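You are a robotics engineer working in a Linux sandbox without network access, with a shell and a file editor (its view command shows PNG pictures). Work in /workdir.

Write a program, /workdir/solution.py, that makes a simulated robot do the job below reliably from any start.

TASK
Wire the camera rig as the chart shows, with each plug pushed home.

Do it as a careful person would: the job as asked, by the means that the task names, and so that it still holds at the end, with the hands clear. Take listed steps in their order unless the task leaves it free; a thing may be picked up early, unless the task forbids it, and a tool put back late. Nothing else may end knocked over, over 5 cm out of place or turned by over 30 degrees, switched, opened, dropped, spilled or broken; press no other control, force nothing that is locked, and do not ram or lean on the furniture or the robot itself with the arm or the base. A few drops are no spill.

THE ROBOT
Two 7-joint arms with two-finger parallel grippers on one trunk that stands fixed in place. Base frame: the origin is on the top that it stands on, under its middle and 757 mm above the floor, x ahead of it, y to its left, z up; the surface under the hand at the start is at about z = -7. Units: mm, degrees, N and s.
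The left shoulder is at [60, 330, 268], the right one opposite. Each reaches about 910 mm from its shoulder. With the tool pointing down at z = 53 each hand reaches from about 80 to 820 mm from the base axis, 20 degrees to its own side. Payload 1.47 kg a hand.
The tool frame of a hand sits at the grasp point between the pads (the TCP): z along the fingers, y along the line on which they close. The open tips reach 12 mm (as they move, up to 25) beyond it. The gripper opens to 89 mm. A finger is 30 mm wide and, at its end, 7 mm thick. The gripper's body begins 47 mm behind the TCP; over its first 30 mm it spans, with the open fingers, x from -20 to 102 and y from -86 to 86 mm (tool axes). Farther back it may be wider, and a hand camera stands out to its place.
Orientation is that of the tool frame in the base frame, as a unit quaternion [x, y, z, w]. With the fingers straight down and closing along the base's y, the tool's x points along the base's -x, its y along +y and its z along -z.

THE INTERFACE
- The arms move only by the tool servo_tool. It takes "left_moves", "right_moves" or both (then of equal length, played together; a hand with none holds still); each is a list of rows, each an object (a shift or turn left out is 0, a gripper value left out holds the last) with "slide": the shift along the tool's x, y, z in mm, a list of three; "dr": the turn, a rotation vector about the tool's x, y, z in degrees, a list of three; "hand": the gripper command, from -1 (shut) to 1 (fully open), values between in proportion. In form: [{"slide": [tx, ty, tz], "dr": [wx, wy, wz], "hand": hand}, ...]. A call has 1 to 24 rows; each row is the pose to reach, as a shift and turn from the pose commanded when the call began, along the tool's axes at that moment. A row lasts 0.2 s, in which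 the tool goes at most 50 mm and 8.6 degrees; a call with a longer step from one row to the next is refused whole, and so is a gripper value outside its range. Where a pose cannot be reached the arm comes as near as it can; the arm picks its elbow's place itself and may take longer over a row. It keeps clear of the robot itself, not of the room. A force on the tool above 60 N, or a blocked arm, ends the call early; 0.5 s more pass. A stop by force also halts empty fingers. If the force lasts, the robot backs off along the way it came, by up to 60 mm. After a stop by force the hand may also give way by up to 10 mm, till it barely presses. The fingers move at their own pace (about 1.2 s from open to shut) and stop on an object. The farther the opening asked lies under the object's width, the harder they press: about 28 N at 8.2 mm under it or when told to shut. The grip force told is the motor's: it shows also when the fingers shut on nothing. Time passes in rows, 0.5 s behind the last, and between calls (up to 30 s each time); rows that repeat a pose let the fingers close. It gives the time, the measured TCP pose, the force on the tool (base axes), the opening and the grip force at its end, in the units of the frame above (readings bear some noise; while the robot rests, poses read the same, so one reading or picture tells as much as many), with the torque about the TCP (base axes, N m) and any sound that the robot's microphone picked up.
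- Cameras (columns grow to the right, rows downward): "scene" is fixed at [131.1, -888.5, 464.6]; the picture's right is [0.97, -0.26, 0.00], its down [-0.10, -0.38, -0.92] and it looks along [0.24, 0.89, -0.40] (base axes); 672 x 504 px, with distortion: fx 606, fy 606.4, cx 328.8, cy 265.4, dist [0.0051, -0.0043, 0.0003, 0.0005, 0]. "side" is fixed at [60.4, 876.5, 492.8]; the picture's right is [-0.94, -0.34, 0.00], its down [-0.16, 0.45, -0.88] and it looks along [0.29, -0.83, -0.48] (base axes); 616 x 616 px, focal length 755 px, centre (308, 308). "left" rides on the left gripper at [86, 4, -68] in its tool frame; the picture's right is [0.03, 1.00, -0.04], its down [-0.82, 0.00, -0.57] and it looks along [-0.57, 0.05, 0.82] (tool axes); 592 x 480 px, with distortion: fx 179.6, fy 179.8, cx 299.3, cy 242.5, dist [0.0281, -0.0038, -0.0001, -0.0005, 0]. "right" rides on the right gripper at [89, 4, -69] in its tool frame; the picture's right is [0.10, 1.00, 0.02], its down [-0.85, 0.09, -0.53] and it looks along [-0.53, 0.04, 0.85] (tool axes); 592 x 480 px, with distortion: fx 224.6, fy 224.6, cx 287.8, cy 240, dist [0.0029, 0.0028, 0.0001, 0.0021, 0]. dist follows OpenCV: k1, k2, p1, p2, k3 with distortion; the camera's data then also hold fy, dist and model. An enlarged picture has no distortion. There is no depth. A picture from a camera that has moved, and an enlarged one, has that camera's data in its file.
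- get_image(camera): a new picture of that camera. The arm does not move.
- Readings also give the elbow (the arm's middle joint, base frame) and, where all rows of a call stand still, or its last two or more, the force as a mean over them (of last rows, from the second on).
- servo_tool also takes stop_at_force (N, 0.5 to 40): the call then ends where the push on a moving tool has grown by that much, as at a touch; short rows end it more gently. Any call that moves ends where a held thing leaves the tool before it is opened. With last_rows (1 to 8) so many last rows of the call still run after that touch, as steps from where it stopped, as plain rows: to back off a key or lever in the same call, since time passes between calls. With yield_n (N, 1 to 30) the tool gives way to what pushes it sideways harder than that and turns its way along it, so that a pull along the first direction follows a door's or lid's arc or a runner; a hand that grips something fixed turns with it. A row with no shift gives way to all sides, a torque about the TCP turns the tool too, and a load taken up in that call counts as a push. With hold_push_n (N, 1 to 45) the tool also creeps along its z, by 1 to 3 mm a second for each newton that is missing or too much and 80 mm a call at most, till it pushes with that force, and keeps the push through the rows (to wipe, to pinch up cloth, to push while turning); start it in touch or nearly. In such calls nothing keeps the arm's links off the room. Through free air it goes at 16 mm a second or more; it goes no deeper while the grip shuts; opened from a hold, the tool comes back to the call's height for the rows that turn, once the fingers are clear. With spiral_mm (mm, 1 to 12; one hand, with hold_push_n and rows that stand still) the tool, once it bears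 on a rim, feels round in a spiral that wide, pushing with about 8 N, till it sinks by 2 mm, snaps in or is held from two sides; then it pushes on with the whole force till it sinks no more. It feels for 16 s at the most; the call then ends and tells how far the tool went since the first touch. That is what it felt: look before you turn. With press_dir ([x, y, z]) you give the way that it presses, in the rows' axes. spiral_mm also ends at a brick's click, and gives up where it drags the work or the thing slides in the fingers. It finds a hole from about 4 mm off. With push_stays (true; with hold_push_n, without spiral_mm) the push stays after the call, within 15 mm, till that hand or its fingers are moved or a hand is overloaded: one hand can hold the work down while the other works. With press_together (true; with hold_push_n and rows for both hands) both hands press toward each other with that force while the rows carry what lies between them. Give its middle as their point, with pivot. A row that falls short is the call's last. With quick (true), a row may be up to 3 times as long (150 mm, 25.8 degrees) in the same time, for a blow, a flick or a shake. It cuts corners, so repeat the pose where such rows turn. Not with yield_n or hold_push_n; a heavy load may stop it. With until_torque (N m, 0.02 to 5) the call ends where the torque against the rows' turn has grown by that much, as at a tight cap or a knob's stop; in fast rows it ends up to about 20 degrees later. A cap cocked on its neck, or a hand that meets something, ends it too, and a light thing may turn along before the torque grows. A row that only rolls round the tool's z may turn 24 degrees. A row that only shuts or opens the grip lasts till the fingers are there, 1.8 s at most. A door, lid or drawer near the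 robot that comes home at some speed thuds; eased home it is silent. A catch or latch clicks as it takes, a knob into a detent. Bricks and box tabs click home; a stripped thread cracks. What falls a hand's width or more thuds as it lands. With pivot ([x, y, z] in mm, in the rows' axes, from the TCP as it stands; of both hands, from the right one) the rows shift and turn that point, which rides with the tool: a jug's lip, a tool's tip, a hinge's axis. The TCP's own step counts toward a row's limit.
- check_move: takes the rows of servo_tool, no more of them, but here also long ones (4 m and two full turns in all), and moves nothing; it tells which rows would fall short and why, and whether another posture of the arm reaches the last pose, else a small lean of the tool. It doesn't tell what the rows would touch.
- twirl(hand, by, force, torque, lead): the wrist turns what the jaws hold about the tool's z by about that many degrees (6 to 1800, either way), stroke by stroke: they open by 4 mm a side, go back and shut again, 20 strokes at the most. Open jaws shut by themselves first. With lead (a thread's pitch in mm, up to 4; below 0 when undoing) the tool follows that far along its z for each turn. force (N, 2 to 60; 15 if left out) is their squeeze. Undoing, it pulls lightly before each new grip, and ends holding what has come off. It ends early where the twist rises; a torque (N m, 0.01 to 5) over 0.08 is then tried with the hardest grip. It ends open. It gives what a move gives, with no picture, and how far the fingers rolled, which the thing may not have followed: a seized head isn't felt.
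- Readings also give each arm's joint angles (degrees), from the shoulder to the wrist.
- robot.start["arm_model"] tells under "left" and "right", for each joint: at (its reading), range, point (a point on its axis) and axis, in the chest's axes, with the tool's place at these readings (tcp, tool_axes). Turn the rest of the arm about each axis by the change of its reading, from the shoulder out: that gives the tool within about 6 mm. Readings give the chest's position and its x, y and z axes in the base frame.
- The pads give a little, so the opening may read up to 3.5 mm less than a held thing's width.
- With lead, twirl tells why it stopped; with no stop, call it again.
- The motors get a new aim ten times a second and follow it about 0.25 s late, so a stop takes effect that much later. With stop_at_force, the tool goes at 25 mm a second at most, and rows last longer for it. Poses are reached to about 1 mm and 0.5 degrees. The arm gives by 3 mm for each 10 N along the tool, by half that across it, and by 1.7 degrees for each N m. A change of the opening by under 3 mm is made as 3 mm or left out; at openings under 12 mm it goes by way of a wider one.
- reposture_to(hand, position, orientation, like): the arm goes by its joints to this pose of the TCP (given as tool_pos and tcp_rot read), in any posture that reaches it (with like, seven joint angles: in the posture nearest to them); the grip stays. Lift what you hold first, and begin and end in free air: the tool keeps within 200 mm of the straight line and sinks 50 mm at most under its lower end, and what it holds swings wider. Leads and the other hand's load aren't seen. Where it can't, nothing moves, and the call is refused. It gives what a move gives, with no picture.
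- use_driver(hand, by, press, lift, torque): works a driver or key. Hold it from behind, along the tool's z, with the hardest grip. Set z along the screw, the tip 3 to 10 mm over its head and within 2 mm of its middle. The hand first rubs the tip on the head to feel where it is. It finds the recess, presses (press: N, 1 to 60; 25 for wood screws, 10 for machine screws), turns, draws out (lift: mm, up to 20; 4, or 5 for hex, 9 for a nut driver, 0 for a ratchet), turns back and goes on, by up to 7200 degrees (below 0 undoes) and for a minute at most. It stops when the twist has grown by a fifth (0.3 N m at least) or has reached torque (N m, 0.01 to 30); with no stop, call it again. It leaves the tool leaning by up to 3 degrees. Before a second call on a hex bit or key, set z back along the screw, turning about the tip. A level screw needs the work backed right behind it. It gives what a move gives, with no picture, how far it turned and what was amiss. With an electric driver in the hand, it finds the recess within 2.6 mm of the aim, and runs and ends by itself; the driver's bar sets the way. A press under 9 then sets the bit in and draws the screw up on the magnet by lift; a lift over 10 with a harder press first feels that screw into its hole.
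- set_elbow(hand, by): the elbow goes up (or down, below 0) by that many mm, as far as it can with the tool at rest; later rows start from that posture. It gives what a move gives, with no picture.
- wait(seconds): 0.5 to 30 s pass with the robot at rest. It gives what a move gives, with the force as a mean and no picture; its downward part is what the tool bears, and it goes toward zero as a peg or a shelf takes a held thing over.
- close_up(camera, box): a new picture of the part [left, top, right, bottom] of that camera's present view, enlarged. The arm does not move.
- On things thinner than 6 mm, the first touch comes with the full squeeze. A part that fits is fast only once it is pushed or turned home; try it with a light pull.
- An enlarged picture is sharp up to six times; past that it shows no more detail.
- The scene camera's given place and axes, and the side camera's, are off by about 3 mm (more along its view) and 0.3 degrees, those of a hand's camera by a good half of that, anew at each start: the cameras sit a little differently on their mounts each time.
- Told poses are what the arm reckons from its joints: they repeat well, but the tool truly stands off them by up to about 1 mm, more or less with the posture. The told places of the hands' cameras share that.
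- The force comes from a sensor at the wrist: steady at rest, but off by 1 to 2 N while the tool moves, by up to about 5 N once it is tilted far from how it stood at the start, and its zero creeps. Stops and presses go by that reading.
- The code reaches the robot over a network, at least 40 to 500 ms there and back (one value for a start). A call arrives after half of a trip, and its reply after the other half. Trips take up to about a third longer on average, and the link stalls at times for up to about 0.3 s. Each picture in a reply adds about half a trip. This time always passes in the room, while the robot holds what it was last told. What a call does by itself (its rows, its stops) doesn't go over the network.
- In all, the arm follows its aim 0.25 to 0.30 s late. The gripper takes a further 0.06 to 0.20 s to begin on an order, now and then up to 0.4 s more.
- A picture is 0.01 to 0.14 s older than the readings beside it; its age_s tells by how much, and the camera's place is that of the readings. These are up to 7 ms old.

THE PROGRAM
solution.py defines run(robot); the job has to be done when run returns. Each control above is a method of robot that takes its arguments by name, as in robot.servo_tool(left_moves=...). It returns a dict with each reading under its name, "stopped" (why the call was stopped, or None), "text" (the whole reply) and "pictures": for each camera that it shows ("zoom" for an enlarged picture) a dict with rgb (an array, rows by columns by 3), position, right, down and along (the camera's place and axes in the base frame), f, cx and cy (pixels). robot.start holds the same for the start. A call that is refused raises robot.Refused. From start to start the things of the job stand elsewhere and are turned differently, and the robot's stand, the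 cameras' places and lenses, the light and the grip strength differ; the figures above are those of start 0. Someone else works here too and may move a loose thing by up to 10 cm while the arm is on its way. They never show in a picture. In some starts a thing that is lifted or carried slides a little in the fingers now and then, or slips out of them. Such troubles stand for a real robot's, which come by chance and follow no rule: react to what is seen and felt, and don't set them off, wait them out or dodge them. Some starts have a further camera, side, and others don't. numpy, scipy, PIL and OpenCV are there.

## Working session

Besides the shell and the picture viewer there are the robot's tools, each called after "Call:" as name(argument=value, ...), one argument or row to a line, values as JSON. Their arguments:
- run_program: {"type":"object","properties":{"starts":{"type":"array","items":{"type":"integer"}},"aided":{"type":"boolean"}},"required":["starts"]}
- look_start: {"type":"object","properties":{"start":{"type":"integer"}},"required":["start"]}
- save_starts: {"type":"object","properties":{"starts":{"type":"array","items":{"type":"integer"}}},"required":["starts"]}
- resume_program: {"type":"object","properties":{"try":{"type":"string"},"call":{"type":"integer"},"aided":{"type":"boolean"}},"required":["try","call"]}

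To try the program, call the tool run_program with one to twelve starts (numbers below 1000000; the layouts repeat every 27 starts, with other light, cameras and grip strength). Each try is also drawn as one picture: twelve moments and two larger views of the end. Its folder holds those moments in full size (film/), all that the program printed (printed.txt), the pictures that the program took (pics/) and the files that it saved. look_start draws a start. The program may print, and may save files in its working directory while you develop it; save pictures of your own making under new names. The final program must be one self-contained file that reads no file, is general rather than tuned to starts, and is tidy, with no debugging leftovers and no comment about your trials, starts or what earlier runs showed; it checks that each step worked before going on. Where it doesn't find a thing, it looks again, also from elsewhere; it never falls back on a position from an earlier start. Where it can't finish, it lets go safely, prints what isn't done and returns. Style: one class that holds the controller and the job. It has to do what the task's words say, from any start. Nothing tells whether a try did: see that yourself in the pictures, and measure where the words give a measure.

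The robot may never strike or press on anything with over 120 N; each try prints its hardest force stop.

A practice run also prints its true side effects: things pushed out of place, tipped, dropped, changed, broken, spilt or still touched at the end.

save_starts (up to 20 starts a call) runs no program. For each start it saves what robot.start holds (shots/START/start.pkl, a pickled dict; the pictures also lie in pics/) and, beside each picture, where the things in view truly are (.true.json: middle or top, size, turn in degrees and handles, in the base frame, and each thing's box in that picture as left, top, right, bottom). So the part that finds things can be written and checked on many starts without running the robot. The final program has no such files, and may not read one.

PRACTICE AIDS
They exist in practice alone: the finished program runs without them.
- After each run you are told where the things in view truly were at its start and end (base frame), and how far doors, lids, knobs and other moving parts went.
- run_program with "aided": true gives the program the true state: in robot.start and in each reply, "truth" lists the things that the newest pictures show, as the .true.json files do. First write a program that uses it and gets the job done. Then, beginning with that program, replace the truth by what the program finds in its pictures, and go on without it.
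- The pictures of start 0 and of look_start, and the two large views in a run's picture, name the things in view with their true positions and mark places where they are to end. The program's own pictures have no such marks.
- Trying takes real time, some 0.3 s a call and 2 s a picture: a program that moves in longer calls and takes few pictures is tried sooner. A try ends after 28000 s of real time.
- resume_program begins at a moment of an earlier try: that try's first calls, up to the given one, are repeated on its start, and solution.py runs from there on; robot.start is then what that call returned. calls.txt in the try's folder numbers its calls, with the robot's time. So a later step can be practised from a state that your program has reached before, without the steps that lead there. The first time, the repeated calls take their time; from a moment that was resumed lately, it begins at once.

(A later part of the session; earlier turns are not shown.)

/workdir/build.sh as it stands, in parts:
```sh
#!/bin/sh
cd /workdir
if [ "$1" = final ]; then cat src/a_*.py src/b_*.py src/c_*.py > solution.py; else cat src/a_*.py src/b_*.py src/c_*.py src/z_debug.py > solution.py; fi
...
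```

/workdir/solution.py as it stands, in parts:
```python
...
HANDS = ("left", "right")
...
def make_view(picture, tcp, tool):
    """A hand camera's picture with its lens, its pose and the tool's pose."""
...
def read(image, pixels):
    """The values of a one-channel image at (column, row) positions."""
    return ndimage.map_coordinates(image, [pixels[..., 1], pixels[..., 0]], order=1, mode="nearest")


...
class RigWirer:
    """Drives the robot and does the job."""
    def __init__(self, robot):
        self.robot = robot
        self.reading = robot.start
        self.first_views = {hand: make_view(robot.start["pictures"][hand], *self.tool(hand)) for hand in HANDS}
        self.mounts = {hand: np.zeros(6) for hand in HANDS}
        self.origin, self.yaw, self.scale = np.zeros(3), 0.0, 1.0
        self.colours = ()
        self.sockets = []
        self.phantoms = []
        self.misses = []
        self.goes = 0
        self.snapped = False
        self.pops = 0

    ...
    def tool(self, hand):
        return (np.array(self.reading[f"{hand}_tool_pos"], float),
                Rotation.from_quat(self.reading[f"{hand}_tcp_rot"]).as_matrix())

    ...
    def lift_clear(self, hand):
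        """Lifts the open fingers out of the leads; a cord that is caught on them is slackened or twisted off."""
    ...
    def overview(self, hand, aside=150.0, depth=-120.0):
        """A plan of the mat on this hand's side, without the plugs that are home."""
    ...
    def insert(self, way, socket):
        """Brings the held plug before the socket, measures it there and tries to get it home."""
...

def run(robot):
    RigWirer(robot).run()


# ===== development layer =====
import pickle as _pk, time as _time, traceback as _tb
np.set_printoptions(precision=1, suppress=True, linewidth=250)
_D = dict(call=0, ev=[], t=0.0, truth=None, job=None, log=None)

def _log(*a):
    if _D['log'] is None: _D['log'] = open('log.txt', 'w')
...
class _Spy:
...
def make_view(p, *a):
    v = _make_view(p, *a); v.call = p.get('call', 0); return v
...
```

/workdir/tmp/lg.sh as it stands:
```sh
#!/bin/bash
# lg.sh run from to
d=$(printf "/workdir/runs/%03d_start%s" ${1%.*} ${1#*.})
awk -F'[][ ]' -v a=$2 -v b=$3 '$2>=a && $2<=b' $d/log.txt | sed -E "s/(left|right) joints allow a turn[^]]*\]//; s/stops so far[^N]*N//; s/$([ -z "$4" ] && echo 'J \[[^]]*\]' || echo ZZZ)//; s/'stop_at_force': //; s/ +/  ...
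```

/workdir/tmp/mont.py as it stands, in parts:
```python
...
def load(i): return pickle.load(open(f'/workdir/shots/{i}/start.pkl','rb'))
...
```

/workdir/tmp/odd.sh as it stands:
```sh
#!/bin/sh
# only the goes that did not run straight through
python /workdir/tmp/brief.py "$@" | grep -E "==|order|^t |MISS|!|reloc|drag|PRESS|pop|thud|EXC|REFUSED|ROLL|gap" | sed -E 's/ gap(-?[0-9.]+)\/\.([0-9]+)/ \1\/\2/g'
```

```bash
cd /workdir && cat build.sh && ./build.sh && python - <<'EOF'
import pickle,sys
sys.path.insert(0,'/workdir')
import numpy as np
ev=pickle.load(open('/workdir/runs/030_start409/ev.pkl','rb'))
e=[e for e in ev if e['tag']=='plan' and e['call']<=815][-1]; r=e['rig']
s=open('/workdir/solution.py').read()
s+=f'''

def run(robot):
    job = _D['job'] = RigWirer(_Spy(robot))
    job.origin, job.yaw, job.scale = np.array({r.origin.tolist()}), {float(r.yaw)}, {float(r.scale)}
    job.sockets = [Record(name=n, colour=c, place=np.array(p), filled=f) for n, c, p, f in {[(k.name,k.colour,k.place.tolist(),bool(k.filled)) for k in r.sockets]}]
    job.lift_clear("right")
    job.overview("right")
    _pk.dump(_D['ev'], open('ev.pkl', 'wb'))
'''
s=s.replace('''{hand: make_view(robot.start["pictures"][hand], *self.tool(hand)) for hand in HANDS}''','''{hand: make_view(robot.get_image(camera=hand)["pictures"][hand], *self.tool(hand)) for hand in HANDS}''')
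open('/workdir/solution.py','w').write(s)
EOF
sed -n 813,818p runs/030_start409/calls.txt | cut -c1-150
```

```text
#!/bin/sh
cd /workdir
if [ "$1" = final ]; then cat src/a_*.py src/b_*.py src/c_*.py > solution.py; else cat src/a_*.py src/b_*.py src/c_*.py src/z_debug.py > solution.py; fi
python tmp/lint.py solution.py; wc -l solution.py
1672 solution.py
813 1943.6 s servo_tool
814 1948.3 s servo_tool
815 1949.8 s servo_tool
816 1952.3 s servo_tool
817 1954.0 s servo_tool
818 1955.6 s servo_tool
```

Call:
resume_program(
  try="030_start409",
  call=815,
)

```text
start 409: the program ran to its end; ended at 1998 s after 22 calls; force stops 0; side effects: none; picture: runs/031_start409/film.png
truly, at the start (base frame, mm): red lead middle [254.0, 132.0, -1.0]; red plug middle [407.0, 114.0, 3.0], turned -117.0 degrees; red plug middle [347.0, 60.0, 3.0], turned -103.0 degrees; blue lead middle [376.0, 370.0, -1.0]; blue plug middle [476.0, 318.0, 3.0], turned -177.0 degrees; blue plug middle [361.0, 209.0, 3.0], turned -175.0 degrees; black lead middle [245.0, -15.0, -1.0]; black plug middle [375.0, -42.0, 3.0], turned -118.0 degrees; black plug middle [319.0, -122.0, 3.0], turned -123.0 degrees; green lead middle [149.0, -113.0, 3.0]; green plug middle [271.0, -202.0, 3.0], turned -123.0 degrees; green plug middle [253.0, -101.0, 5.0], turned -107.0 degrees; white lead middle [210.0, -102.0, 1.0]; white plug middle [323.0, -163.0, 3.0], turned -95.0 degrees; white plug middle [339.0, -73.0, 3.0], turned -98.0 degrees; yellow lead middle [164.0, -209.0, 0.0]
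truly, at the end (base frame, mm): red lead middle [395.0, 184.0, 14.0]; red plug middle [536.0, 300.0, 30.0], turned -104.0 degrees; red plug middle [465.0, 27.0, 30.0], turned -105.0 degrees; blue lead middle [366.0, 120.0, 11.0]; blue plug middle [501.0, 210.0, 30.0], turned -102.0 degrees; blue plug middle [445.0, -12.0, 30.0], turned -105.0 degrees; black lead middle [345.0, 61.0, 13.0]; black plug middle [479.0, 118.0, 30.0], turned -104.0 degrees; black plug middle [435.0, -55.0, 30.0], turned -104.0 degrees; green lead middle [317.0, -220.0, 25.0]; green plug middle [380.0, -269.0, 30.0], turned -105.0 degrees; green plug middle [425.0, -98.0, 30.0], turned -102.0 degrees; white lead middle [278.0, -224.0, 14.0]; white plug middle [356.0, -361.0, 30.0], turned -105.0 degrees; white plug middle [413.0, -139.0, 30.0], turned -102.0 degrees; yellow lead middle [329.0, -239.0, 7.0]
```

```bash
cd /workdir && cp solution.py tmp/resume_409.py; tmp/lg.sh 31.409 0 30 | sed 's/np.float64//' | cut -c1-120; ls runs/031_start409/film runs/031_start409/pics | head -30
```

```text
[3 1953] . r 17 {(6.0)} [307.0 -305.1 65.5] F [0.7 1.4 -1.6] w 19.1 0.0 stopped in row 4 FORCE
[4 1955] . r 3 {10.0} [325.3 -310.4 65.1] F [-0.3 4.4 -3.5] w 19.5 0.0 
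[5 1957] . r 14 {(6.0)} [323.0 -305.5 75.0] F [0.3 3.0 -3.8] w 19.1 0.0 stopped in row 3 FORCE
[6 1958] . r 1 {10.0} [326.8 -306.1 74.4] F [-0.3 3.7 -4.1] w 19.1 0.1 
[7 1960] . r 14 {(6.0)} [324.5 -303.0 80.2] F [-0.3 4.8 -5.8] w 19.5 0.1 stopped in row 2 FORCE
[8 1962] . r 8 {10.0} [329.9 -304.9 70.0] F [0.0 0.5 -0.7] w 19.5 0.0 
[9 1964] . r 14 {(6.0)} [331.6 -297.8 93.8] F [-0.1 1.9 -2.5] w 19.1 0.0 stopped in row 4 FORCE
[10 1967] . r 8 {10.0} [331.6 -298.8 74.4] F [0.4 0.1 -0.2] w 20.1 0.0 
[11 1969] . r 14 {(6.0)} [328.5 -292.7 102.9] F [0.1 2.0 -3.5] w 19.5 0.1 stopped in row 4 FORCE
[12 1972] . r 8 {10.0} [331.6 -293.7 84.2] F [0.4 0.4 -0.6] w 20.1 0.0 
[13 1975] . r 13 {(12.0)} [332.6 -286.9 121.3] F [0.6 3.7 -6.0] w 19.5 0.1 stopped in row 5 FORCE
[14 1977] . r 8 {10.0} [333.8 -288.2 103.2] F [0.5 0.3 -0.4] w 20.1 0.1 
[15 1983] . r 11 {(12.0)} [330.2 -282.2 227.5] F [0.4 0.1 -0.7] w 20.1 0.2 
[16 1988] . r 22 [314.1 -192.5 326.2] F [0.5 -0.2 -0.6] w 20.1 0.1 
[17 1992] . r 11 [305.9 -149.3 378.1] F [0.5 0.1 -0.5] w 20.1 0.1 
[18 1993] . r 2 [305.9 -149.3 378.0] F [0.6 0.2 -0.5] w 20.1 0.0 
[19 1995] . r 0 [305.9 -149.3 377.6] F [0.4 0.1 -0.2] w 20.1 0.0 
[20 1996] . r 1 [304.8 -148.6 378.2] F [0.6 0.0 -0.6] w 20.1 0.0 
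runs/031_start409/film:
00_0s.png
01_48s.png
02_89s.png
03_185s.png
04_299s.png
05_483s.png
06_676s.png
07_934s.png
08_1154s.png
09_1425s.png
10_1671s.png
11_1998s.png

runs/031_start409/pics:
880_left.json
880_left.png
881_right.json
881_right.png
901_zoom.json
901_zoom.png
902_zoom.json
902_zoom.png
```

View /workdir/runs/031_start409/film.png

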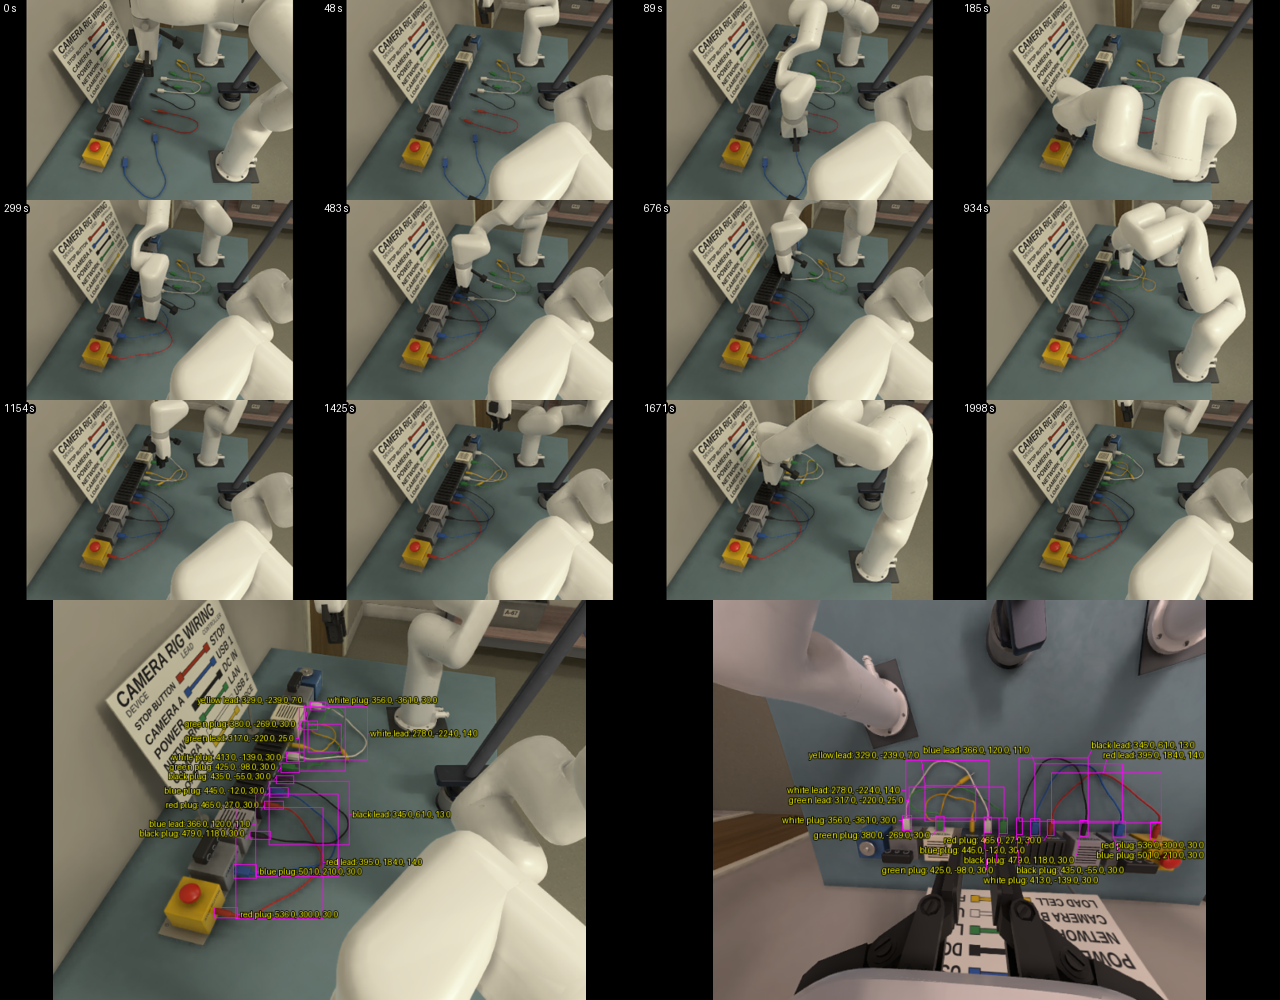

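```bash
cd /workdir && ./build.sh && tail -5 solution.py
```

```text
1672 solution.py
    t = _time.time(); c = _time.process_time(); job = _D['job'] = RigWirer(_Spy(robot))
    try: job.run()
    except Exception: print(_tb.format_exc()[-700:]); _log(_tb.format_exc())
    _log('END', _fmt(_rig()), job.mounts, 'real', round(_time.time() - t), 'cpu', round(_time.process_time() - c))
    _pk.dump(_D['ev'], open('ev.pkl', 'wb'))
```

Call:
run_program(
  starts=[411,412,413,414,415,416,417,418,420,421,422,423],
)

```text
start 411: the program ran to its end; ended at 1014 s after 462 calls; force stops 0; side effects: none; picture: runs/032_start411/film.png
truly, at the start (base frame, mm): red lead middle [205.0, 87.0, -5.0]; red plug middle [348.0, 95.0, -1.0], turned -100.0 degrees; red plug middle [323.0, 57.0, -1.0], turned -85.0 degrees; blue lead middle [176.0, 206.0, -5.0]; blue plug middle [286.0, 286.0, -1.0], turned -74.0 degrees; blue plug middle [278.0, 233.0, -1.0], turned -42.0 degrees; black lead middle [256.0, -95.0, -5.0]; black plug middle [373.0, -72.0, -1.0], turned -92.0 degrees; black plug middle [378.0, -91.0, -1.0], turned -75.0 degrees; green lead middle [299.0, -323.0, -5.0]; green plug middle [422.0, -319.0, -1.0], turned -117.0 degrees; green plug middle [396.0, -253.0, -1.0], turned -53.0 degrees; white lead middle [305.0, -176.0, -5.0]; white plug middle [432.0, -204.0, -1.0], turned -83.0 degrees; white plug middle [421.0, -117.0, -1.0], turned -83.0 degrees; yellow lead middle [361.0, -515.0, -5.0]
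truly, at the end (base frame, mm): red lead middle [325.0, 143.0, 7.0]; red plug middle [394.0, 310.0, 26.0], turned -75.0 degrees; red plug middle [463.0, 37.0, 26.0], turned -76.0 degrees; blue lead middle [348.0, 132.0, 10.0]; blue plug middle [406.0, 216.0, 26.0], turned -79.0 degrees; blue plug middle [463.0, -6.0, 26.0], turned -80.0 degrees; black lead middle [341.0, 9.0, 7.0]; black plug middle [431.0, 123.0, 25.0], turned -75.0 degrees; black plug middle [475.0, -49.0, 26.0], turned -76.0 degrees; green lead middle [413.0, -233.0, 7.0]; green plug middle [532.0, -264.0, 26.0], turned -75.0 degrees; green plug middle [488.0, -92.0, 26.0], turned -74.0 degrees; white lead middle [419.0, -262.0, 7.0]; white plug middle [554.0, -356.0, 26.0], turned -76.0 degrees; white plug middle [497.0, -134.0, 25.0], turned -75.0 degrees; yellow lead middle [445.0, -334.0, 12.0]
All twelve plugs are home.

start 412: the program ran to its end; ended at 1397 s after 640 calls; force stops 0; side effects: none; picture: runs/032_start412/film.png
truly, at the start (base frame, mm): red lead middle [220.0, 84.0, -3.0]; red plug middle [342.0, 149.0, 1.0], turned -89.0 degrees; red plug middle [344.0, 100.0, 1.0], turned -59.0 degrees; blue lead middle [237.0, 258.0, -3.0]; blue plug middle [347.0, 277.0, 1.0], turned -102.0 degrees; blue plug middle [363.0, 195.0, 1.0], turned -107.0 degrees; black lead middle [334.0, -9.0, -2.0]; black plug middle [418.0, 89.0, 1.0], turned -52.0 degrees; black plug middle [476.0, -38.0, 1.0], turned -78.0 degrees; green lead middle [235.0, -141.0, -2.0]; green plug middle [366.0, -127.0, 1.0], turned -56.0 degrees; green plug middle [327.0, -63.0, 1.0], turned -82.0 degrees; white lead middle [331.0, -39.0, -3.0]; white plug middle [466.0, -63.0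, 1.0], turned -75.0 degrees; white plug middle [424.0, 27.0, 1.0], turned -112.0 degrees; yellow lead middle [383.0, -419.0, -3.0]
truly, at the end (base frame, mm): red lead middle [343.0, 254.0, 11.0]; red plug middle [415.0, 426.0, 27.0], turned -80.0 degrees; red plug middle [465.0, 146.0, 27.0], turned -80.0 degrees; blue lead middle [343.0, 191.0, 10.0]; blue plug middle [422.0, 331.0, 27.0], turned -80.0 degrees; blue plug middle [463.0, 103.0, 28.0], turned -80.0 degrees; black lead middle [347.0, 116.0, 6.0]; black plug middle [439.0, 238.0, 26.0], turned -79.0 degrees; black plug middle [470.0, 61.0, 27.0], turned -78.0 degrees; green lead middle [386.0, -56.0, 9.0]; green plug middle [511.0, -155.0, 27.0], turned -80.0 degrees; green plug middle [479.0, 21.0, 27.0], turned -81.0 degrees; white lead middle [401.0, -154.0, 8.0]; white plug middle [525.0, -250.0, 27.0], turned -80.0 degrees; white plug middle [485.0, -21.0, 27.0], turned -79.0 degrees; yellow lead middle [421.0, -219.0, 11.0]
All twelve plugs are home.

start 413: the program ran to its end; ended at 1101 s after 550 calls; force stops 0; side effects: none; picture: runs/032_start413/film.png
truly, at the start (base frame, mm): red lead middle [285.0, 44.0, -4.0]; red plug middle [430.0, 108.0, 0.0], turned -60.0 degrees; red plug middle [372.0, 44.0, 0.0], turned -38.0 degrees; blue lead middle [328.0, 302.0, -4.0]; blue plug middle [467.0, 233.0, 0.0], turned -137.0 degrees; blue plug middle [357.0, 205.0, 0.0], turned -127.0 degrees; black lead middle [337.0, -46.0, -4.0]; black plug middle [446.0, 24.0, 0.0], turned -71.0 degrees; black plug middle [462.0, -48.0, 0.0], turned -87.0 degrees; green lead middle [213.0, -224.0, -2.0]; green plug middle [329.0, -295.0, 0.0], turned -94.0 degrees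; green plug middle [340.0, -176.0, 0.0], turned -102.0 degrees; white lead middle [256.0, -158.0, -4.0]; white plug middle [365.0, -215.0, 0.0], turned -90.0 degrees; white plug middle [382.0, -102.0, 0.0], turned -59.0 degrees; yellow lead middle [243.0, -330.0, -4.0]
truly, at the end (base frame, mm): red lead middle [409.0, 134.0, 10.0]; red plug middle [537.0, 250.0, 26.0], turned -100.0 degrees; red plug middle [488.0, -30.0, 26.0], turned -100.0 degrees; blue lead middle [384.0, 58.0, 9.0]; blue plug middle [511.0, 157.0, 27.0], turned -100.0 degrees; blue plug middle [471.0, -70.0, 26.0], turned -101.0 degrees; black lead middle [365.0, -9.0, 9.0]; black plug middle [495.0, 64.0, 27.0], turned -99.0 degrees; black plug middle [464.0, -112.0, 26.0], turned -101.0 degrees; green lead middle [357.0, -227.0, 28.0]; green plug middle [427.0, -330.0, 27.0], turned -100.0 degrees; green plug middle [459.0, -154.0, 26.0], turned -100.0 degrees; white lead middle [323.0, -288.0, 10.0]; white plug middle [409.0, -423.0, 26.0], turned -100.0 degrees; white plug middle [449.0, -196.0, 27.0], turned -99.0 degrees; yellow lead middle [322.0, -360.0, 8.0]
All twelve plugs are home.

start 414: the program ran to its end; ended at 926 s after 453 calls; force stops 0; side effects: none; picture: runs/032_start414/film.png
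truly, at the start (base frame, mm): red lead middle [305.0, 376.0, 3.0]; red plug middle [427.0, 344.0, 5.0], turned -124.0 degrees; red plug middle [413.0, 287.0, 5.0], turned -123.0 degrees; blue lead middle [270.0, 411.0, 1.0]; blue plug middle [348.0, 513.0, 4.0], turned -58.0 degrees; blue plug middle [395.0, 439.0, 4.0], turned -58.0 degrees; black lead middle [314.0, 154.0, 1.0]; black plug middle [432.0, 204.0, 5.0], turned -87.0 degrees; black plug middle [437.0, 116.0, 5.0], turned -87.0 degrees; green lead middle [213.0, -21.0, 1.0]; green plug middle [328.0, -30.0, 4.0], turned -84.0 degrees; green plug middle [340.0, 4.0, 4.0], turned -87.0 degrees; white lead middle [306.0, 143.0, 2.0]; white plug middle [392.0, 36.0, 4.0], turned -130.0 degrees; white plug middle [443.0, 174.0, 4.0], turned -99.0 degrees; yellow lead middle [256.0, -301.0, 1.0]
truly, at the end (base frame, mm): red lead middle [371.0, 338.0, 14.0]; red plug middle [477.0, 480.0, 31.0], turned -90.0 degrees; red plug middle [476.0, 194.0, 31.0], turned -90.0 degrees; blue lead middle [358.0, 271.0, 15.0]; blue plug middle [467.0, 385.0, 31.0], turned -90.0 degrees; blue plug middle [465.0, 154.0, 30.0], turned -94.0 degrees; black lead middle [352.0, 202.0, 12.0]; black plug middle [467.0, 290.0, 30.0], turned -90.0 degrees; black plug middle [465.0, 111.0, 31.0], turned -89.0 degrees; green lead middle [351.0, -24.0, 12.0]; green plug middle [466.0, -109.0, 30.0], turned -91.0 degrees; green plug middle [467.0, 69.0, 31.0], turned -90.0 degrees; white lead middle [355.0, -89.0, 14.0]; white plug middle [462.0, -204.0, 31.0], turned -94.0 degrees; white plug middle [464.0, 28.0, 30.0], turned -89.0 degrees; yellow lead middle [367.0, -155.0, 14.0]
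All twelve plugs are home.

start 415: the program ran to its end; ended at 924 s after 472 calls; force stops 0; side effects: none; picture: runs/032_start415/film.png
truly, at the start (base frame, mm): red lead middle [227.0, 308.0, -3.0]; red plug middle [366.0, 370.0, -1.0], turned -75.0 degrees; red plug middle [341.0, 308.0, -1.0], turned -62.0 degrees; blue lead middle [343.0, 526.0, -5.0]; blue plug middle [475.0, 458.0, -1.0], turned -131.0 degrees; blue plug middle [392.0, 452.0, -1.0], turned -104.0 degrees; black lead middle [259.0, 209.0, -3.0]; black plug middle [387.0, 220.0, -1.0], turned -113.0 degrees; black plug middle [351.0, 109.0, -1.0], turned -115.0 degrees; green lead middle [206.0, -14.0, -5.0]; green plug middle [262.0, -107.0, -1.0], turned -155.0 degrees; green plug middle [317.0, -98.0, -1.0], turned -128.0 degrees; white lead middle [240.0, -15.0, -2.0]; white plug middle [375.0, -32.0, -1.0], turned -78.0 degrees; white plug middle [337.0, 71.0, -1.0], turned -65.0 degrees; yellow lead middle [96.0, -198.0, -5.0]
truly, at the end (base frame, mm): red lead middle [373.0, 360.0, 7.0]; red plug middle [505.0, 475.0, 26.0], turned -101.0 degrees; red plug middle [451.0, 199.0, 26.0], turned -101.0 degrees; blue lead middle [347.0, 288.0, 9.0]; blue plug middle [476.0, 383.0, 26.0], turned -99.0 degrees; blue plug middle [434.0, 158.0, 26.0], turned -102.0 degrees; black lead middle [331.0, 224.0, 7.0]; black plug middle [459.0, 290.0, 26.0], turned -100.0 degrees; black plug middle [426.0, 115.0, 26.0], turned -101.0 degrees; green lead middle [289.0, -5.0, 8.0]; green plug middle [386.0, -103.0, 27.0], turned -101.0 degrees; green plug middle [419.0, 71.0, 26.0], turned -99.0 degrees; white lead middle [284.0, -51.0, 9.0]; white plug middle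 [366.0, -196.0, 26.0], turned -102.0 degrees; white plug middle [409.0, 29.0, 26.0], turned -101.0 degrees; yellow lead middle [278.0, -130.0, 11.0]
All twelve plugs are home.

start 416: the program ran to its end; ended at 837 s after 433 calls; force stops 0; side effects: none; picture: runs/032_start416/film.png
truly, at the start (base frame, mm): red lead middle [315.0, 356.0, 1.0]; red plug middle [440.0, 349.0, 4.0], turned -114.0 degrees; red plug middle [442.0, 300.0, 4.0], turned -96.0 degrees; blue lead middle [364.0, 451.0, 0.0]; blue plug middle [448.0, 542.0, 4.0], turned -59.0 degrees; blue plug middle [504.0, 446.0, 4.0], turned -83.0 degrees; black lead middle [315.0, 201.0, 0.0]; black plug middle [422.0, 247.0, 4.0], turned -101.0 degrees; black plug middle [445.0, 131.0, 4.0], turned -106.0 degrees; green lead middle [201.0, -89.0, 1.0]; green plug middle [319.0, -122.0, 4.0], turned -78.0 degrees; green plug middle [321.0, -68.0, 4.0], turned -114.0 degrees; white lead middle [326.0, 17.0, 0.0]; white plug middle [441.0, -53.0, 4.0], turned -94.0 degrees; white plug middle [437.0, 100.0, 4.0], turned -38.0 degrees; yellow lead middle [210.0, -191.0, 0.0]
truly, at the end (base frame, mm): red lead middle [444.0, 326.0, 16.0]; red plug middle [564.0, 463.0, 31.0], turned -98.0 degrees; red plug middle [524.0, 181.0, 31.0], turned -98.0 degrees; blue lead middle [432.0, 288.0, 14.0]; blue plug middle [540.0, 370.0, 31.0], turned -98.0 degrees; blue plug middle [508.0, 140.0, 30.0], turned -97.0 degrees; black lead middle [401.0, 203.0, 12.0]; black plug middle [526.0, 276.0, 30.0], turned -97.0 degrees; black plug middle [503.0, 99.0, 31.0], turned -98.0 degrees; green lead middle [372.0, -17.0, 10.0]; green plug middle [473.0, -120.0, 31.0], turned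 -98.0 degrees; green plug middle [498.0, 57.0, 30.0], turned -98.0 degrees; white lead middle [369.0, -78.0, 14.0]; white plug middle [458.0, -214.0, 30.0], turned -98.0 degrees; white plug middle [490.0, 15.0, 31.0], turned -97.0 degrees; yellow lead middle [368.0, -155.0, 14.0]
All twelve plugs are home.

start 417: the program ran to its end; ended at 828 s after 410 calls; force stops 0; side effects: none; picture: runs/032_start417/film.png
truly, at the start (base frame, mm): red lead middle [225.0, 300.0, -4.0]; red plug middle [327.0, 398.0, -1.0], turned -64.0 degrees; red plug middle [369.0, 285.0, -1.0], turned -81.0 degrees; blue lead middle [289.0, 406.0, -5.0]; blue plug middle [410.0, 424.0, -1.0], turned -95.0 degrees; blue plug middle [402.0, 336.0, -1.0], turned -95.0 degrees; black lead middle [264.0, 169.0, -5.0]; black plug middle [369.0, 185.0, -1.0], turned -117.0 degrees; black plug middle [384.0, 78.0, -1.0], turned -112.0 degrees; green lead middle [260.0, -112.0, -5.0]; green plug middle [358.0, -206.0, -1.0], turned -119.0 degrees; green plug middle [379.0, -132.0, -1.0], turned -118.0 degrees; white lead middle [272.0, -3.0, -5.0]; white plug middle [373.0, -50.0, -1.0], turned -88.0 degrees; white plug middle [406.0, -3.0, -1.0], turned -100.0 degrees; yellow lead middle [160.0, -200.0, -5.0]
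truly, at the end (base frame, mm): red lead middle [360.0, 342.0, 12.0]; red plug middle [472.0, 484.0, 25.0], turned -92.0 degrees; red plug middle [460.0, 199.0, 25.0], turned -93.0 degrees; blue lead middle [351.0, 294.0, 9.0]; blue plug middle [458.0, 390.0, 25.0], turned -92.0 degrees; blue plug middle [447.0, 160.0, 26.0], turned -97.0 degrees; black lead middle [335.0, 213.0, 7.0]; black plug middle [454.0, 295.0, 25.0], turned -92.0 degrees; black plug middle [445.0, 116.0, 25.0], turned -93.0 degrees; green lead middle [325.0, -12.0, 7.0]; green plug middle [438.0, -104.0, 25.0], turned -93.0 degrees; green plug middle [445.0, 74.0, 25.0], turned -90.0 degrees; white lead middle [329.0, -76.0, 8.0]; white plug middle [431.0, -199.0, 25.0], turned -94.0 degrees; white plug middle [441.0, 32.0, 25.0], turned -91.0 degrees; yellow lead middle [339.0, -149.0, 9.0]
All twelve plugs are home.

start 418: the program ran to its end; ended at 1009 s after 506 calls; force stops 0; side effects: none; picture: runs/032_start418/film.png
truly, at the start (base frame, mm): red lead middle [192.0, 203.0, -7.0]; red plug middle [324.0, 268.0, -3.0], turned -84.0 degrees; red plug middle [311.0, 191.0, -3.0], turned -64.0 degrees; blue lead middle [188.0, 235.0, -6.0]; blue plug middle [254.0, 329.0, -3.0], turned -58.0 degrees; blue plug middle [336.0, 246.0, -3.0], turned -74.0 degrees; black lead middle [158.0, 37.0, -7.0]; black plug middle [250.0, 75.0, -3.0], turned -115.0 degrees; black plug middle [285.0, 57.0, -3.0], turned -55.0 degrees; green lead middle [204.0, -190.0, -6.0]; green plug middle [338.0, -120.0, -3.0], turned -51.0 degrees; green plug middle [203.0, -65.0, -2.0], turned -38.0 degrees; white lead middle [211.0, -65.0, -7.0]; white plug middle [338.0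, -86.0, -3.0], turned -79.0 degrees; white plug middle [322.0, 1.0, -3.0], turned -79.0 degrees; yellow lead middle [335.0, -251.0, -7.0]
truly, at the end (base frame, mm): red lead middle [273.0, 253.0, 8.0]; red plug middle [362.0, 409.0, 24.0], turned -83.0 degrees; red plug middle [394.0, 125.0, 24.0], turned -84.0 degrees; blue lead middle [269.0, 187.0, 5.0]; blue plug middle [363.0, 313.0, 23.0], turned -83.0 degrees; blue plug middle [389.0, 83.0, 24.0], turned -85.0 degrees; black lead middle [269.0, 116.0, 7.0]; black plug middle [373.0, 219.0, 23.0], turned -84.0 degrees; black plug middle [393.0, 41.0, 24.0], turned -84.0 degrees; green lead middle [298.0, -109.0, 4.0]; green plug middle [420.0, -178.0, 23.0], turned -84.0 degrees; green plug middle [400.0, -1.0, 23.0], turned -82.0 degrees; white lead middle [308.0, -168.0, 7.0]; white plug middle [429.0, -273.0, 23.0], turned -84.0 degrees; white plug middle [403.0, -42.0, 23.0], turned -83.0 degrees; yellow lead middle [328.0, -236.0, 6.0]
All twelve plugs are home.

start 420: the program ran to its end; ended at 1018 s after 479 calls; force stops 0; side effects: none; picture: runs/032_start420/film.png
truly, at the start (base frame, mm): red lead middle [203.0, 124.0, 1.0]; red plug middle [293.0, 179.0, 4.0], turned -99.0 degrees; red plug middle [364.0, 102.0, 4.0], turned -85.0 degrees; blue lead middle [273.0, 392.0, 1.0]; blue plug middle [413.0, 400.0, 4.0], turned -131.0 degrees; blue plug middle [338.0, 268.0, 4.0], turned -128.0 degrees; black lead middle [296.0, 23.0, 1.0]; black plug middle [421.0, 43.0, 4.0], turned -82.0 degrees; black plug middle [376.0, -89.0, 4.0], turned -129.0 degrees; green lead middle [193.0, -196.0, 1.0]; green plug middle [301.0, -176.0, 4.0], turned -74.0 degrees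; green plug middle [300.0, -105.0, 5.0], turned -50.0 degrees; white lead middle [293.0, -98.0, 1.0]; white plug middle [420.0, -118.0, 4.0], turned -79.0 degrees; white plug middle [403.0, -32.0, 4.0], turned -79.0 degrees; yellow lead middle [293.0, -286.0, 1.0]
truly, at the end (base frame, mm): red lead middle [347.0, 244.0, 13.0]; red plug middle [444.0, 390.0, 31.0], turned -85.0 degrees; red plug middle [465.0, 107.0, 31.0], turned -86.0 degrees; blue lead middle [342.0, 170.0, 12.0]; blue plug middle [441.0, 295.0, 30.0], turned -85.0 degrees; blue plug middle [458.0, 65.0, 31.0], turned -88.0 degrees; black lead middle [342.0, 117.0, 14.0]; black plug middle [448.0, 200.0, 31.0], turned -84.0 degrees; black plug middle [461.0, 22.0, 31.0], turned -86.0 degrees; green lead middle [359.0, -118.0, 13.0]; green plug middle [481.0, -199.0, 31.0], turned -86.0 degrees; green plug middle [467.0, -20.0, 31.0], turned -85.0 degrees; white lead middle [369.0, -187.0, 15.0]; white plug middle [486.0, -293.0, 31.0], turned -87.0 degrees; white plug middle [469.0, -63.0, 31.0], turned -85.0 degrees; yellow lead middle [388.0, -248.0, 13.0]
All twelve plugs are home.

start 421: the program ran to its end; ended at 872 s after 411 calls; force stops 0; side effects: none; picture: runs/032_start421/film.png
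truly, at the start (base frame, mm): red lead middle [261.0, 224.0, 1.0]; red plug middle [392.0, 267.0, 4.0], turned -90.0 degrees; red plug middle [391.0, 180.0, 4.0], turned -90.0 degrees; blue lead middle [221.0, 477.0, 1.0]; blue plug middle [332.0, 535.0, 4.0], turned -79.0 degrees; blue plug middle [346.0, 460.0, 4.0], turned -81.0 degrees; black lead middle [299.0, 159.0, 2.0]; black plug middle [425.0, 209.0, 4.0], turned -97.0 degrees; black plug middle [387.0, 153.0, 4.0], turned -45.0 degrees; green lead middle [291.0, -167.0, 1.0]; green plug middle [442.0, -148.0, 4.0], turned -72.0 degrees; green plug middle [354.0, -76.0, 4.0], turned -63.0 degrees; white lead middle [313.0, 27.0, 1.0]; white plug middle [415.0, -49.0, 4.0], turned -99.0 degrees; white plug middle [444.0, 54.0, 4.0], turned -112.0 degrees; yellow lead middle [336.0, -308.0, 1.0]
truly, at the end (base frame, mm): red lead middle [346.0, 331.0, 16.0]; red plug middle [426.0, 496.0, 30.0], turned -84.0 degrees; red plug middle [456.0, 210.0, 30.0], turned -84.0 degrees; blue lead middle [332.0, 274.0, 15.0]; blue plug middle [427.0, 401.0, 30.0], turned -84.0 degrees; blue plug middle [451.0, 169.0, 30.0], turned -86.0 degrees; black lead middle [334.0, 203.0, 11.0]; black plug middle [436.0, 306.0, 30.0], turned -84.0 degrees; black plug middle [455.0, 128.0, 30.0], turned -85.0 degrees; green lead middle [356.0, -12.0, 12.0]; green plug middle [480.0, -91.0, 30.0], turned -84.0 degrees; green plug middle [461.0, 87.0, 30.0], turned -84.0 degrees; white lead middle [367.0, -83.0, 13.0]; white plug middle [487.0, -184.0, 30.0], turned -89.0 degrees; white plug middle [463.0, 45.0, 30.0], turned -80.0 degrees; yellow lead middle [388.0, -145.0, 17.0]
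All twelve plugs are home.

start 422: the program ran to its end; ended at 981 s after 495 calls; force stops 0; side effects: none; picture: runs/032_start422/film.png
truly, at the start (base frame, mm): red lead middle [256.0, 215.0, -6.0]; red plug middle [391.0, 237.0, -2.0], turned -110.0 degrees; red plug middle [377.0, 151.0, -2.0], turned -102.0 degrees; blue lead middle [275.0, 331.0, -6.0]; blue plug middle [381.0, 380.0, -2.0], turned -50.0 degrees; blue plug middle [402.0, 308.0, -2.0], turned -90.0 degrees; black lead middle [320.0, -38.0, -5.0]; black plug middle [395.0, 78.0, -2.0], turned -54.0 degrees; black plug middle [451.0, -35.0, -2.0], turned -48.0 degrees; green lead middle [327.0, -166.0, -6.0]; green plug middle [417.0, -270.0, -2.0], turned -137.0 degrees; green plug middle [419.0, -218.0, -2.0], turned -151.0 degrees; white lead middle [302.0, -49.0, -5.0]; white plug middle [423.0, -134.0, -2.0], turned -122.0 degrees; white plug middle [410.0, -34.0, -2.0], turned -106.0 degrees; yellow lead middle [257.0, -431.0, -6.0]
truly, at the end (base frame, mm): red lead middle [392.0, 241.0, 7.0]; red plug middle [500.0, 371.0, 24.0], turned -93.0 degrees; red plug middle [485.0, 88.0, 24.0], turned -93.0 degrees; blue lead middle [371.0, 170.0, 8.0]; blue plug middle [485.0, 276.0, 24.0], turned -92.0 degrees; blue plug middle [473.0, 46.0, 24.0], turned -94.0 degrees; black lead middle [361.0, 105.0, 6.0]; black plug middle [480.0, 181.0, 24.0], turned -92.0 degrees; black plug middle [471.0, 3.0, 24.0], turned -94.0 degrees; green lead middle [349.0, -126.0, 6.0]; green plug middle [461.0, -218.0, 24.0], turned -93.0 degrees; green plug middle [470.0, -40.0, 24.0], turned -92.0 degrees; white lead middle [352.0, -189.0, 7.0]; white plug middle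 [454.0, -312.0, 24.0], turned -93.0 degrees; white plug middle [466.0, -82.0, 24.0], turned -92.0 degrees; yellow lead middle [359.0, -260.0, 8.0]
All twelve plugs are home.

start 423: the program ran to its end; ended at 818 s after 422 calls; force stops 0; side effects: none; picture: runs/032_start423/film.png
truly, at the start (base frame, mm): red lead middle [189.0, 122.0, 1.0]; red plug middle [321.0, 183.0, 5.0], turned -75.0 degrees; red plug middle [311.0, 99.0, 5.0], turned -62.0 degrees; blue lead middle [223.0, 376.0, 1.0]; blue plug middle [345.0, 422.0, 5.0], turned -111.0 degrees; blue plug middle [306.0, 236.0, 5.0], turned -148.0 degrees; black lead middle [256.0, 109.0, 2.0]; black plug middle [402.0, 136.0, 5.0], turned -97.0 degrees; black plug middle [340.0, 25.0, 5.0], turned -121.0 degrees; green lead middle [213.0, -218.0, 2.0]; green plug middle [351.0, -171.0, 5.0], turned -50.0 degrees; green plug middle [240.0, -88.0, 5.0], turned -50.0 degrees; white lead middle [307.0, -192.0, 1.0]; white plug middle [436.0, -204.0, 5.0], turned -76.0 degrees; white plug middle [414.0, -119.0, 5.0], turned -76.0 degrees; yellow lead middle [222.0, -353.0, 1.0]
truly, at the end (base frame, mm): red lead middle [347.0, 193.0, 23.0]; red plug middle [404.0, 350.0, 31.0], turned -82.0 degrees; red plug middle [441.0, 68.0, 31.0], turned -83.0 degrees; blue lead middle [315.0, 122.0, 15.0]; blue plug middle [406.0, 254.0, 32.0], turned -81.0 degrees; blue plug middle [436.0, 25.0, 31.0], turned -83.0 degrees; black lead middle [316.0, 52.0, 12.0]; black plug middle [418.0, 159.0, 31.0], turned -81.0 degrees; black plug middle [442.0, -17.0, 31.0], turned -84.0 degrees; green lead middle [346.0, -170.0, 13.0]; green plug middle [471.0, -236.0, 31.0], turned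 -84.0 degrees; green plug middle [449.0, -60.0, 31.0], turned -81.0 degrees; white lead middle [360.0, -228.0, 14.0]; white plug middle [482.0, -331.0, 31.0], turned -83.0 degrees; white plug middle [453.0, -102.0, 31.0], turned -82.0 degrees; yellow lead middle [380.0, -297.0, 14.0]
All twelve plugs are home.
```

```bash
cd /workdir && cp -r src tmp/src_032 && tmp/odd.sh runs/032* | sed -E 's/( -?[0-9.]+\/[0-9]+){7,}//' | grep -v "choose_order\|^ !reach" | cut -c1-140
```

```text
== runs/032_start411
67 gre(426,-320,-76) 1.30>NETWORK c.81 L1@0 R H(-1,1,-4).97 P(5,2,1) snap REFUSED
147 red(339,97,-10) 1.32>STOP BUT c.66 L !carry !insert
324 whi(425,-110,49) 1.11>USB 2 c.68 MISS
337 whi(426,-110,49) 1.09>USB 2 Rb-cord-reloc
412 yel(469,-523,-57) 1.23>LOAD CEL c.87 R H(-0,-0,0).85 P(5,2,1) snap
t 1014 ])} real 1171 cpu 18
== runs/032_start412
161 blu(366,197,-15) 1.33>USB 1 c.84 L85@0 L !carry !insert !carry !carry
208 blu(367,191,-9) 1.34>USB 1 c.86 L !carry !insert !carry !carry
231 blu(366,185,-14) 1.35>USB 1 L3@0 R-cord-out-drag !reach !reach
281 bla(414,85,34) 0.98>POWER c.64(z2,p1,r-14) L51@0 L-out pop H(-1,-0,-13).33 H(-4,-0,-10).31 H(-2,-0,-12).35 !insert -0.3/50 -2.4/79 0.9/0
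317 PRESS  [{name=USB 1 colour=blue pl
415 whi(467,37,31) 1.16>USB 2 L-cord-out-reloc
485 yel(502,-350,-44) 1.29>LOAD CEL R-cord-reloc
503 yel(468,-321,-39) 1.31>LOAD CEL c.83 R H(0,1,0).90 snap
556 blu(433,200,-25) 1.27>USB 1 L147@0 !grip MISS
568 blu(433,200,-24) 1.27>USB 1 L3@0 R-cord-out-drag
584 blu(342,276,-55) 1.23>USB 1 c.86 R H(-1,2,-5).95 P(3,0,-1) snap
t 1397 ])} real 1590 cpu 25
== runs/032_start413
96 whi(365,-215,-0) 1.35>CAMERA B c.91 L53@0 R H(-1,2,-4).93 P(0,2,3) !push H(-16,0,0).79 H(-16,0,0).74 !insert
142 whi(396,-122,59) 1.32>USB 2 c.77 MISS
155 whi(395,-122,59) 1.31>USB 2 R-cord-out-drag
168 whi(366,-390,12) 1.18>CAMERA B R-cord-reloc
183 whi(312,-397,-12) 1.17>CAMERA B R-cord-reloc
316 bla(447,24,19) 0.99>POWER c.76(z1,p1,r-14) MISS
323 bla(464,-48,3) 1.04>DC IN L1@0 R-cord-reloc
364 bla(442,22,9) 1.01>POWER L-cord-out-reloc
403 blu(398,163,-42) 1.22>USB 1 Lb-cord-out-reloc
498 yel(306,-453,-66) 1.26>LOAD CEL c.84 R H(-0,0,-1).00 snap
t 1101 ])} real 1326 cpu 23
== runs/032_start414
197 whi(393,33,-39) 1.05>CAMERA B L-cord-out-reloc
213 whi(382,143,56) 1.16>USB 2 c.72(z5,p-11,r-9) L84@-45 !grip MISS
312 red(404,293,-42) 1.27>STOP L1@0 Lb-cord-out-reloc
362 blu(395,441,29) 1.09>USB 1 c.76 MISS
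369 blu(395,442,28) 1.09>USB 1 L-cord-out-drag
409 blu(322,454,78) 1.24>CAMERA A c.84 L4@0 L H(-1,2,-3).94 P(5,0,0) snap
t 926 ])} real 1042 cpu 21
== runs/032_start415
171 gre(288,-142,-73) 1.02>NETWORK c.71 MISS
183 gre(288,-143,-74) 1.03>NETWORK L1@0 R-cord-out-drag
243 blu(459,438,31) 1.24>CAMERA A L-cord-reloc
326 red(364,371,18) 0.98>STOP BUT L8@-0 L-cord-out-drag
342 red(239,419,67) 1.30>STOP BUT c.71 L43@0 L-corner-reloc
417 yel(212,-235,-83) 1.32>LOAD CEL c.75 L8@0 L H(2,0,1).91 snap
t 924 ])} real 1076 cpu 21
== runs/032_start416
117 whi(455,93,82) 1.12>USB 2 L3@0 L-cord-out-reloc
382 yel(312,-262,-75) 1.31>LOAD CEL c.71 R H(-0,0,-0).94 P(4,-1,0) snap
t 837 ])} real 1013 cpu 16
== runs/032_start417
147 whi(431,-3,21) 1.33>USB 2 R-cord-reloc
185 red(362,282,9) 1.24>STOP c.56 MISS
222 red(366,289,-41) 1.27>STOP Lb-cord-out-reloc
293 blu(427,426,38) 1.22>CAMERA A L-cord-reloc
360 yel(295,-235,-76) 1.31>LOAD CEL c.75 L2@0 R H(-1,1,-1).98 snap
t 828 2])} real 983 cpu 18
== runs/032_start418
133 blu(242,318,60) 1.31>CAMERA A c.81 R-reloc
180 yel(431,-377,-44) 1.27>LOAD CEL R-cord-reloc
221 yel(421,-278,-16) 1.30>FORCE R-cord-reloc
303 whi(350,22,59) 1.35>USB 2 R-cord-out-drag
456 bla(293,59,-9) 1.27>DC IN c.73(z1,p-0,r-13) L H(1,0,1).75 snap
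t 1009 ])} real 1144 cpu 19
== runs/032_start420
106 bla(423,45,8) 1.22>POWER c.84(z-0,p0,r-44) L H(-1,1,-0).87 !reach P(5,2,1) snap
180 blu(419,387,51) 1.25>CAMERA A L-cord-reloc
301 gre(352,-226,4) 1.25>NETWORK L2@0 R-cord-out-reloc
341 whi(420,-114,15) 1.24>CAMERA B c.72 MISS
353 whi(420,-114,15) 1.24>CAMERA B L-cord-out-drag !reach !reach !reach
369 whi(289,-154,7) 1.13>CAMERA B R-cord-out-reloc
406 whi(298,-69,47) 1.18>USB 2 c.64 L226@-40 !grip MISS
425 whi(324,-41,65) 1.32>USB 2 c.80 L205@35 L H(-2,2,-3).86 P(4,2,0) snap
t 1018 ])} real 1119 cpu 22
== runs/032_start421
151 whi(450,42,22) 1.29>USB 2 L1@0 L-cord-reloc
257 blu(350,457,4) 0.91>USB 1 L-cord-out-reloc
294 blu(316,428,63) 1.21>CAMERA A c.71 L177@-55 L-out !carry !insert !carry
362 yel(427,-247,-30) 1.30>LOAD CEL c.82 R H(0,1,-0).91 snap
t 872 1])} real 991 cpu 18
== runs/032_start422
100 gre(418,-219,-59) 1.33>LAN R-cord-reloc !reach
251 whi(420,-18,50) 1.18>USB 2 R-cord-out-drag
294 red(370,154,-12) 1.34>STOP c.61 L120@0 L H(-0,2,3).98 !slip !push H(-2,0,6).14 H(-11,-1,-6).17 !insert
338 red(394,245,5) 1.19>STOP BUT c.56 MISS
345 red(394,245,5) 1.19>STOP BUT L15@0 L-cord-out-drag 5.9/70
360 PRESS  [{name=STOP colour=red plac snap
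442 yel(373,-411,-65) 1.26>LOAD CEL c.87 R H(0,1,-1).00 P(6,0,2) snap
t 981 ])} real 1180 cpu 19
== runs/032_start423
270 yel(302,-272,21) 1.34>FORCE c.85 R H(1,1,0).94 !reach P(6,1,2) snap
327 whi(416,-119,14) 1.33>USB 2 c.82 !reach R H(-3,2,-3).94 P(3,1,2) snap
355 whi(438,-202,13) 1.34>CAMERA B L1@0 R-cord-reloc
370 whi(427,-295,-21) 1.32>CAMERA B c.75 R H(-1,2,-4).94 P(4,1,3) snap
t 818 ])} real 1067 cpu 17
```

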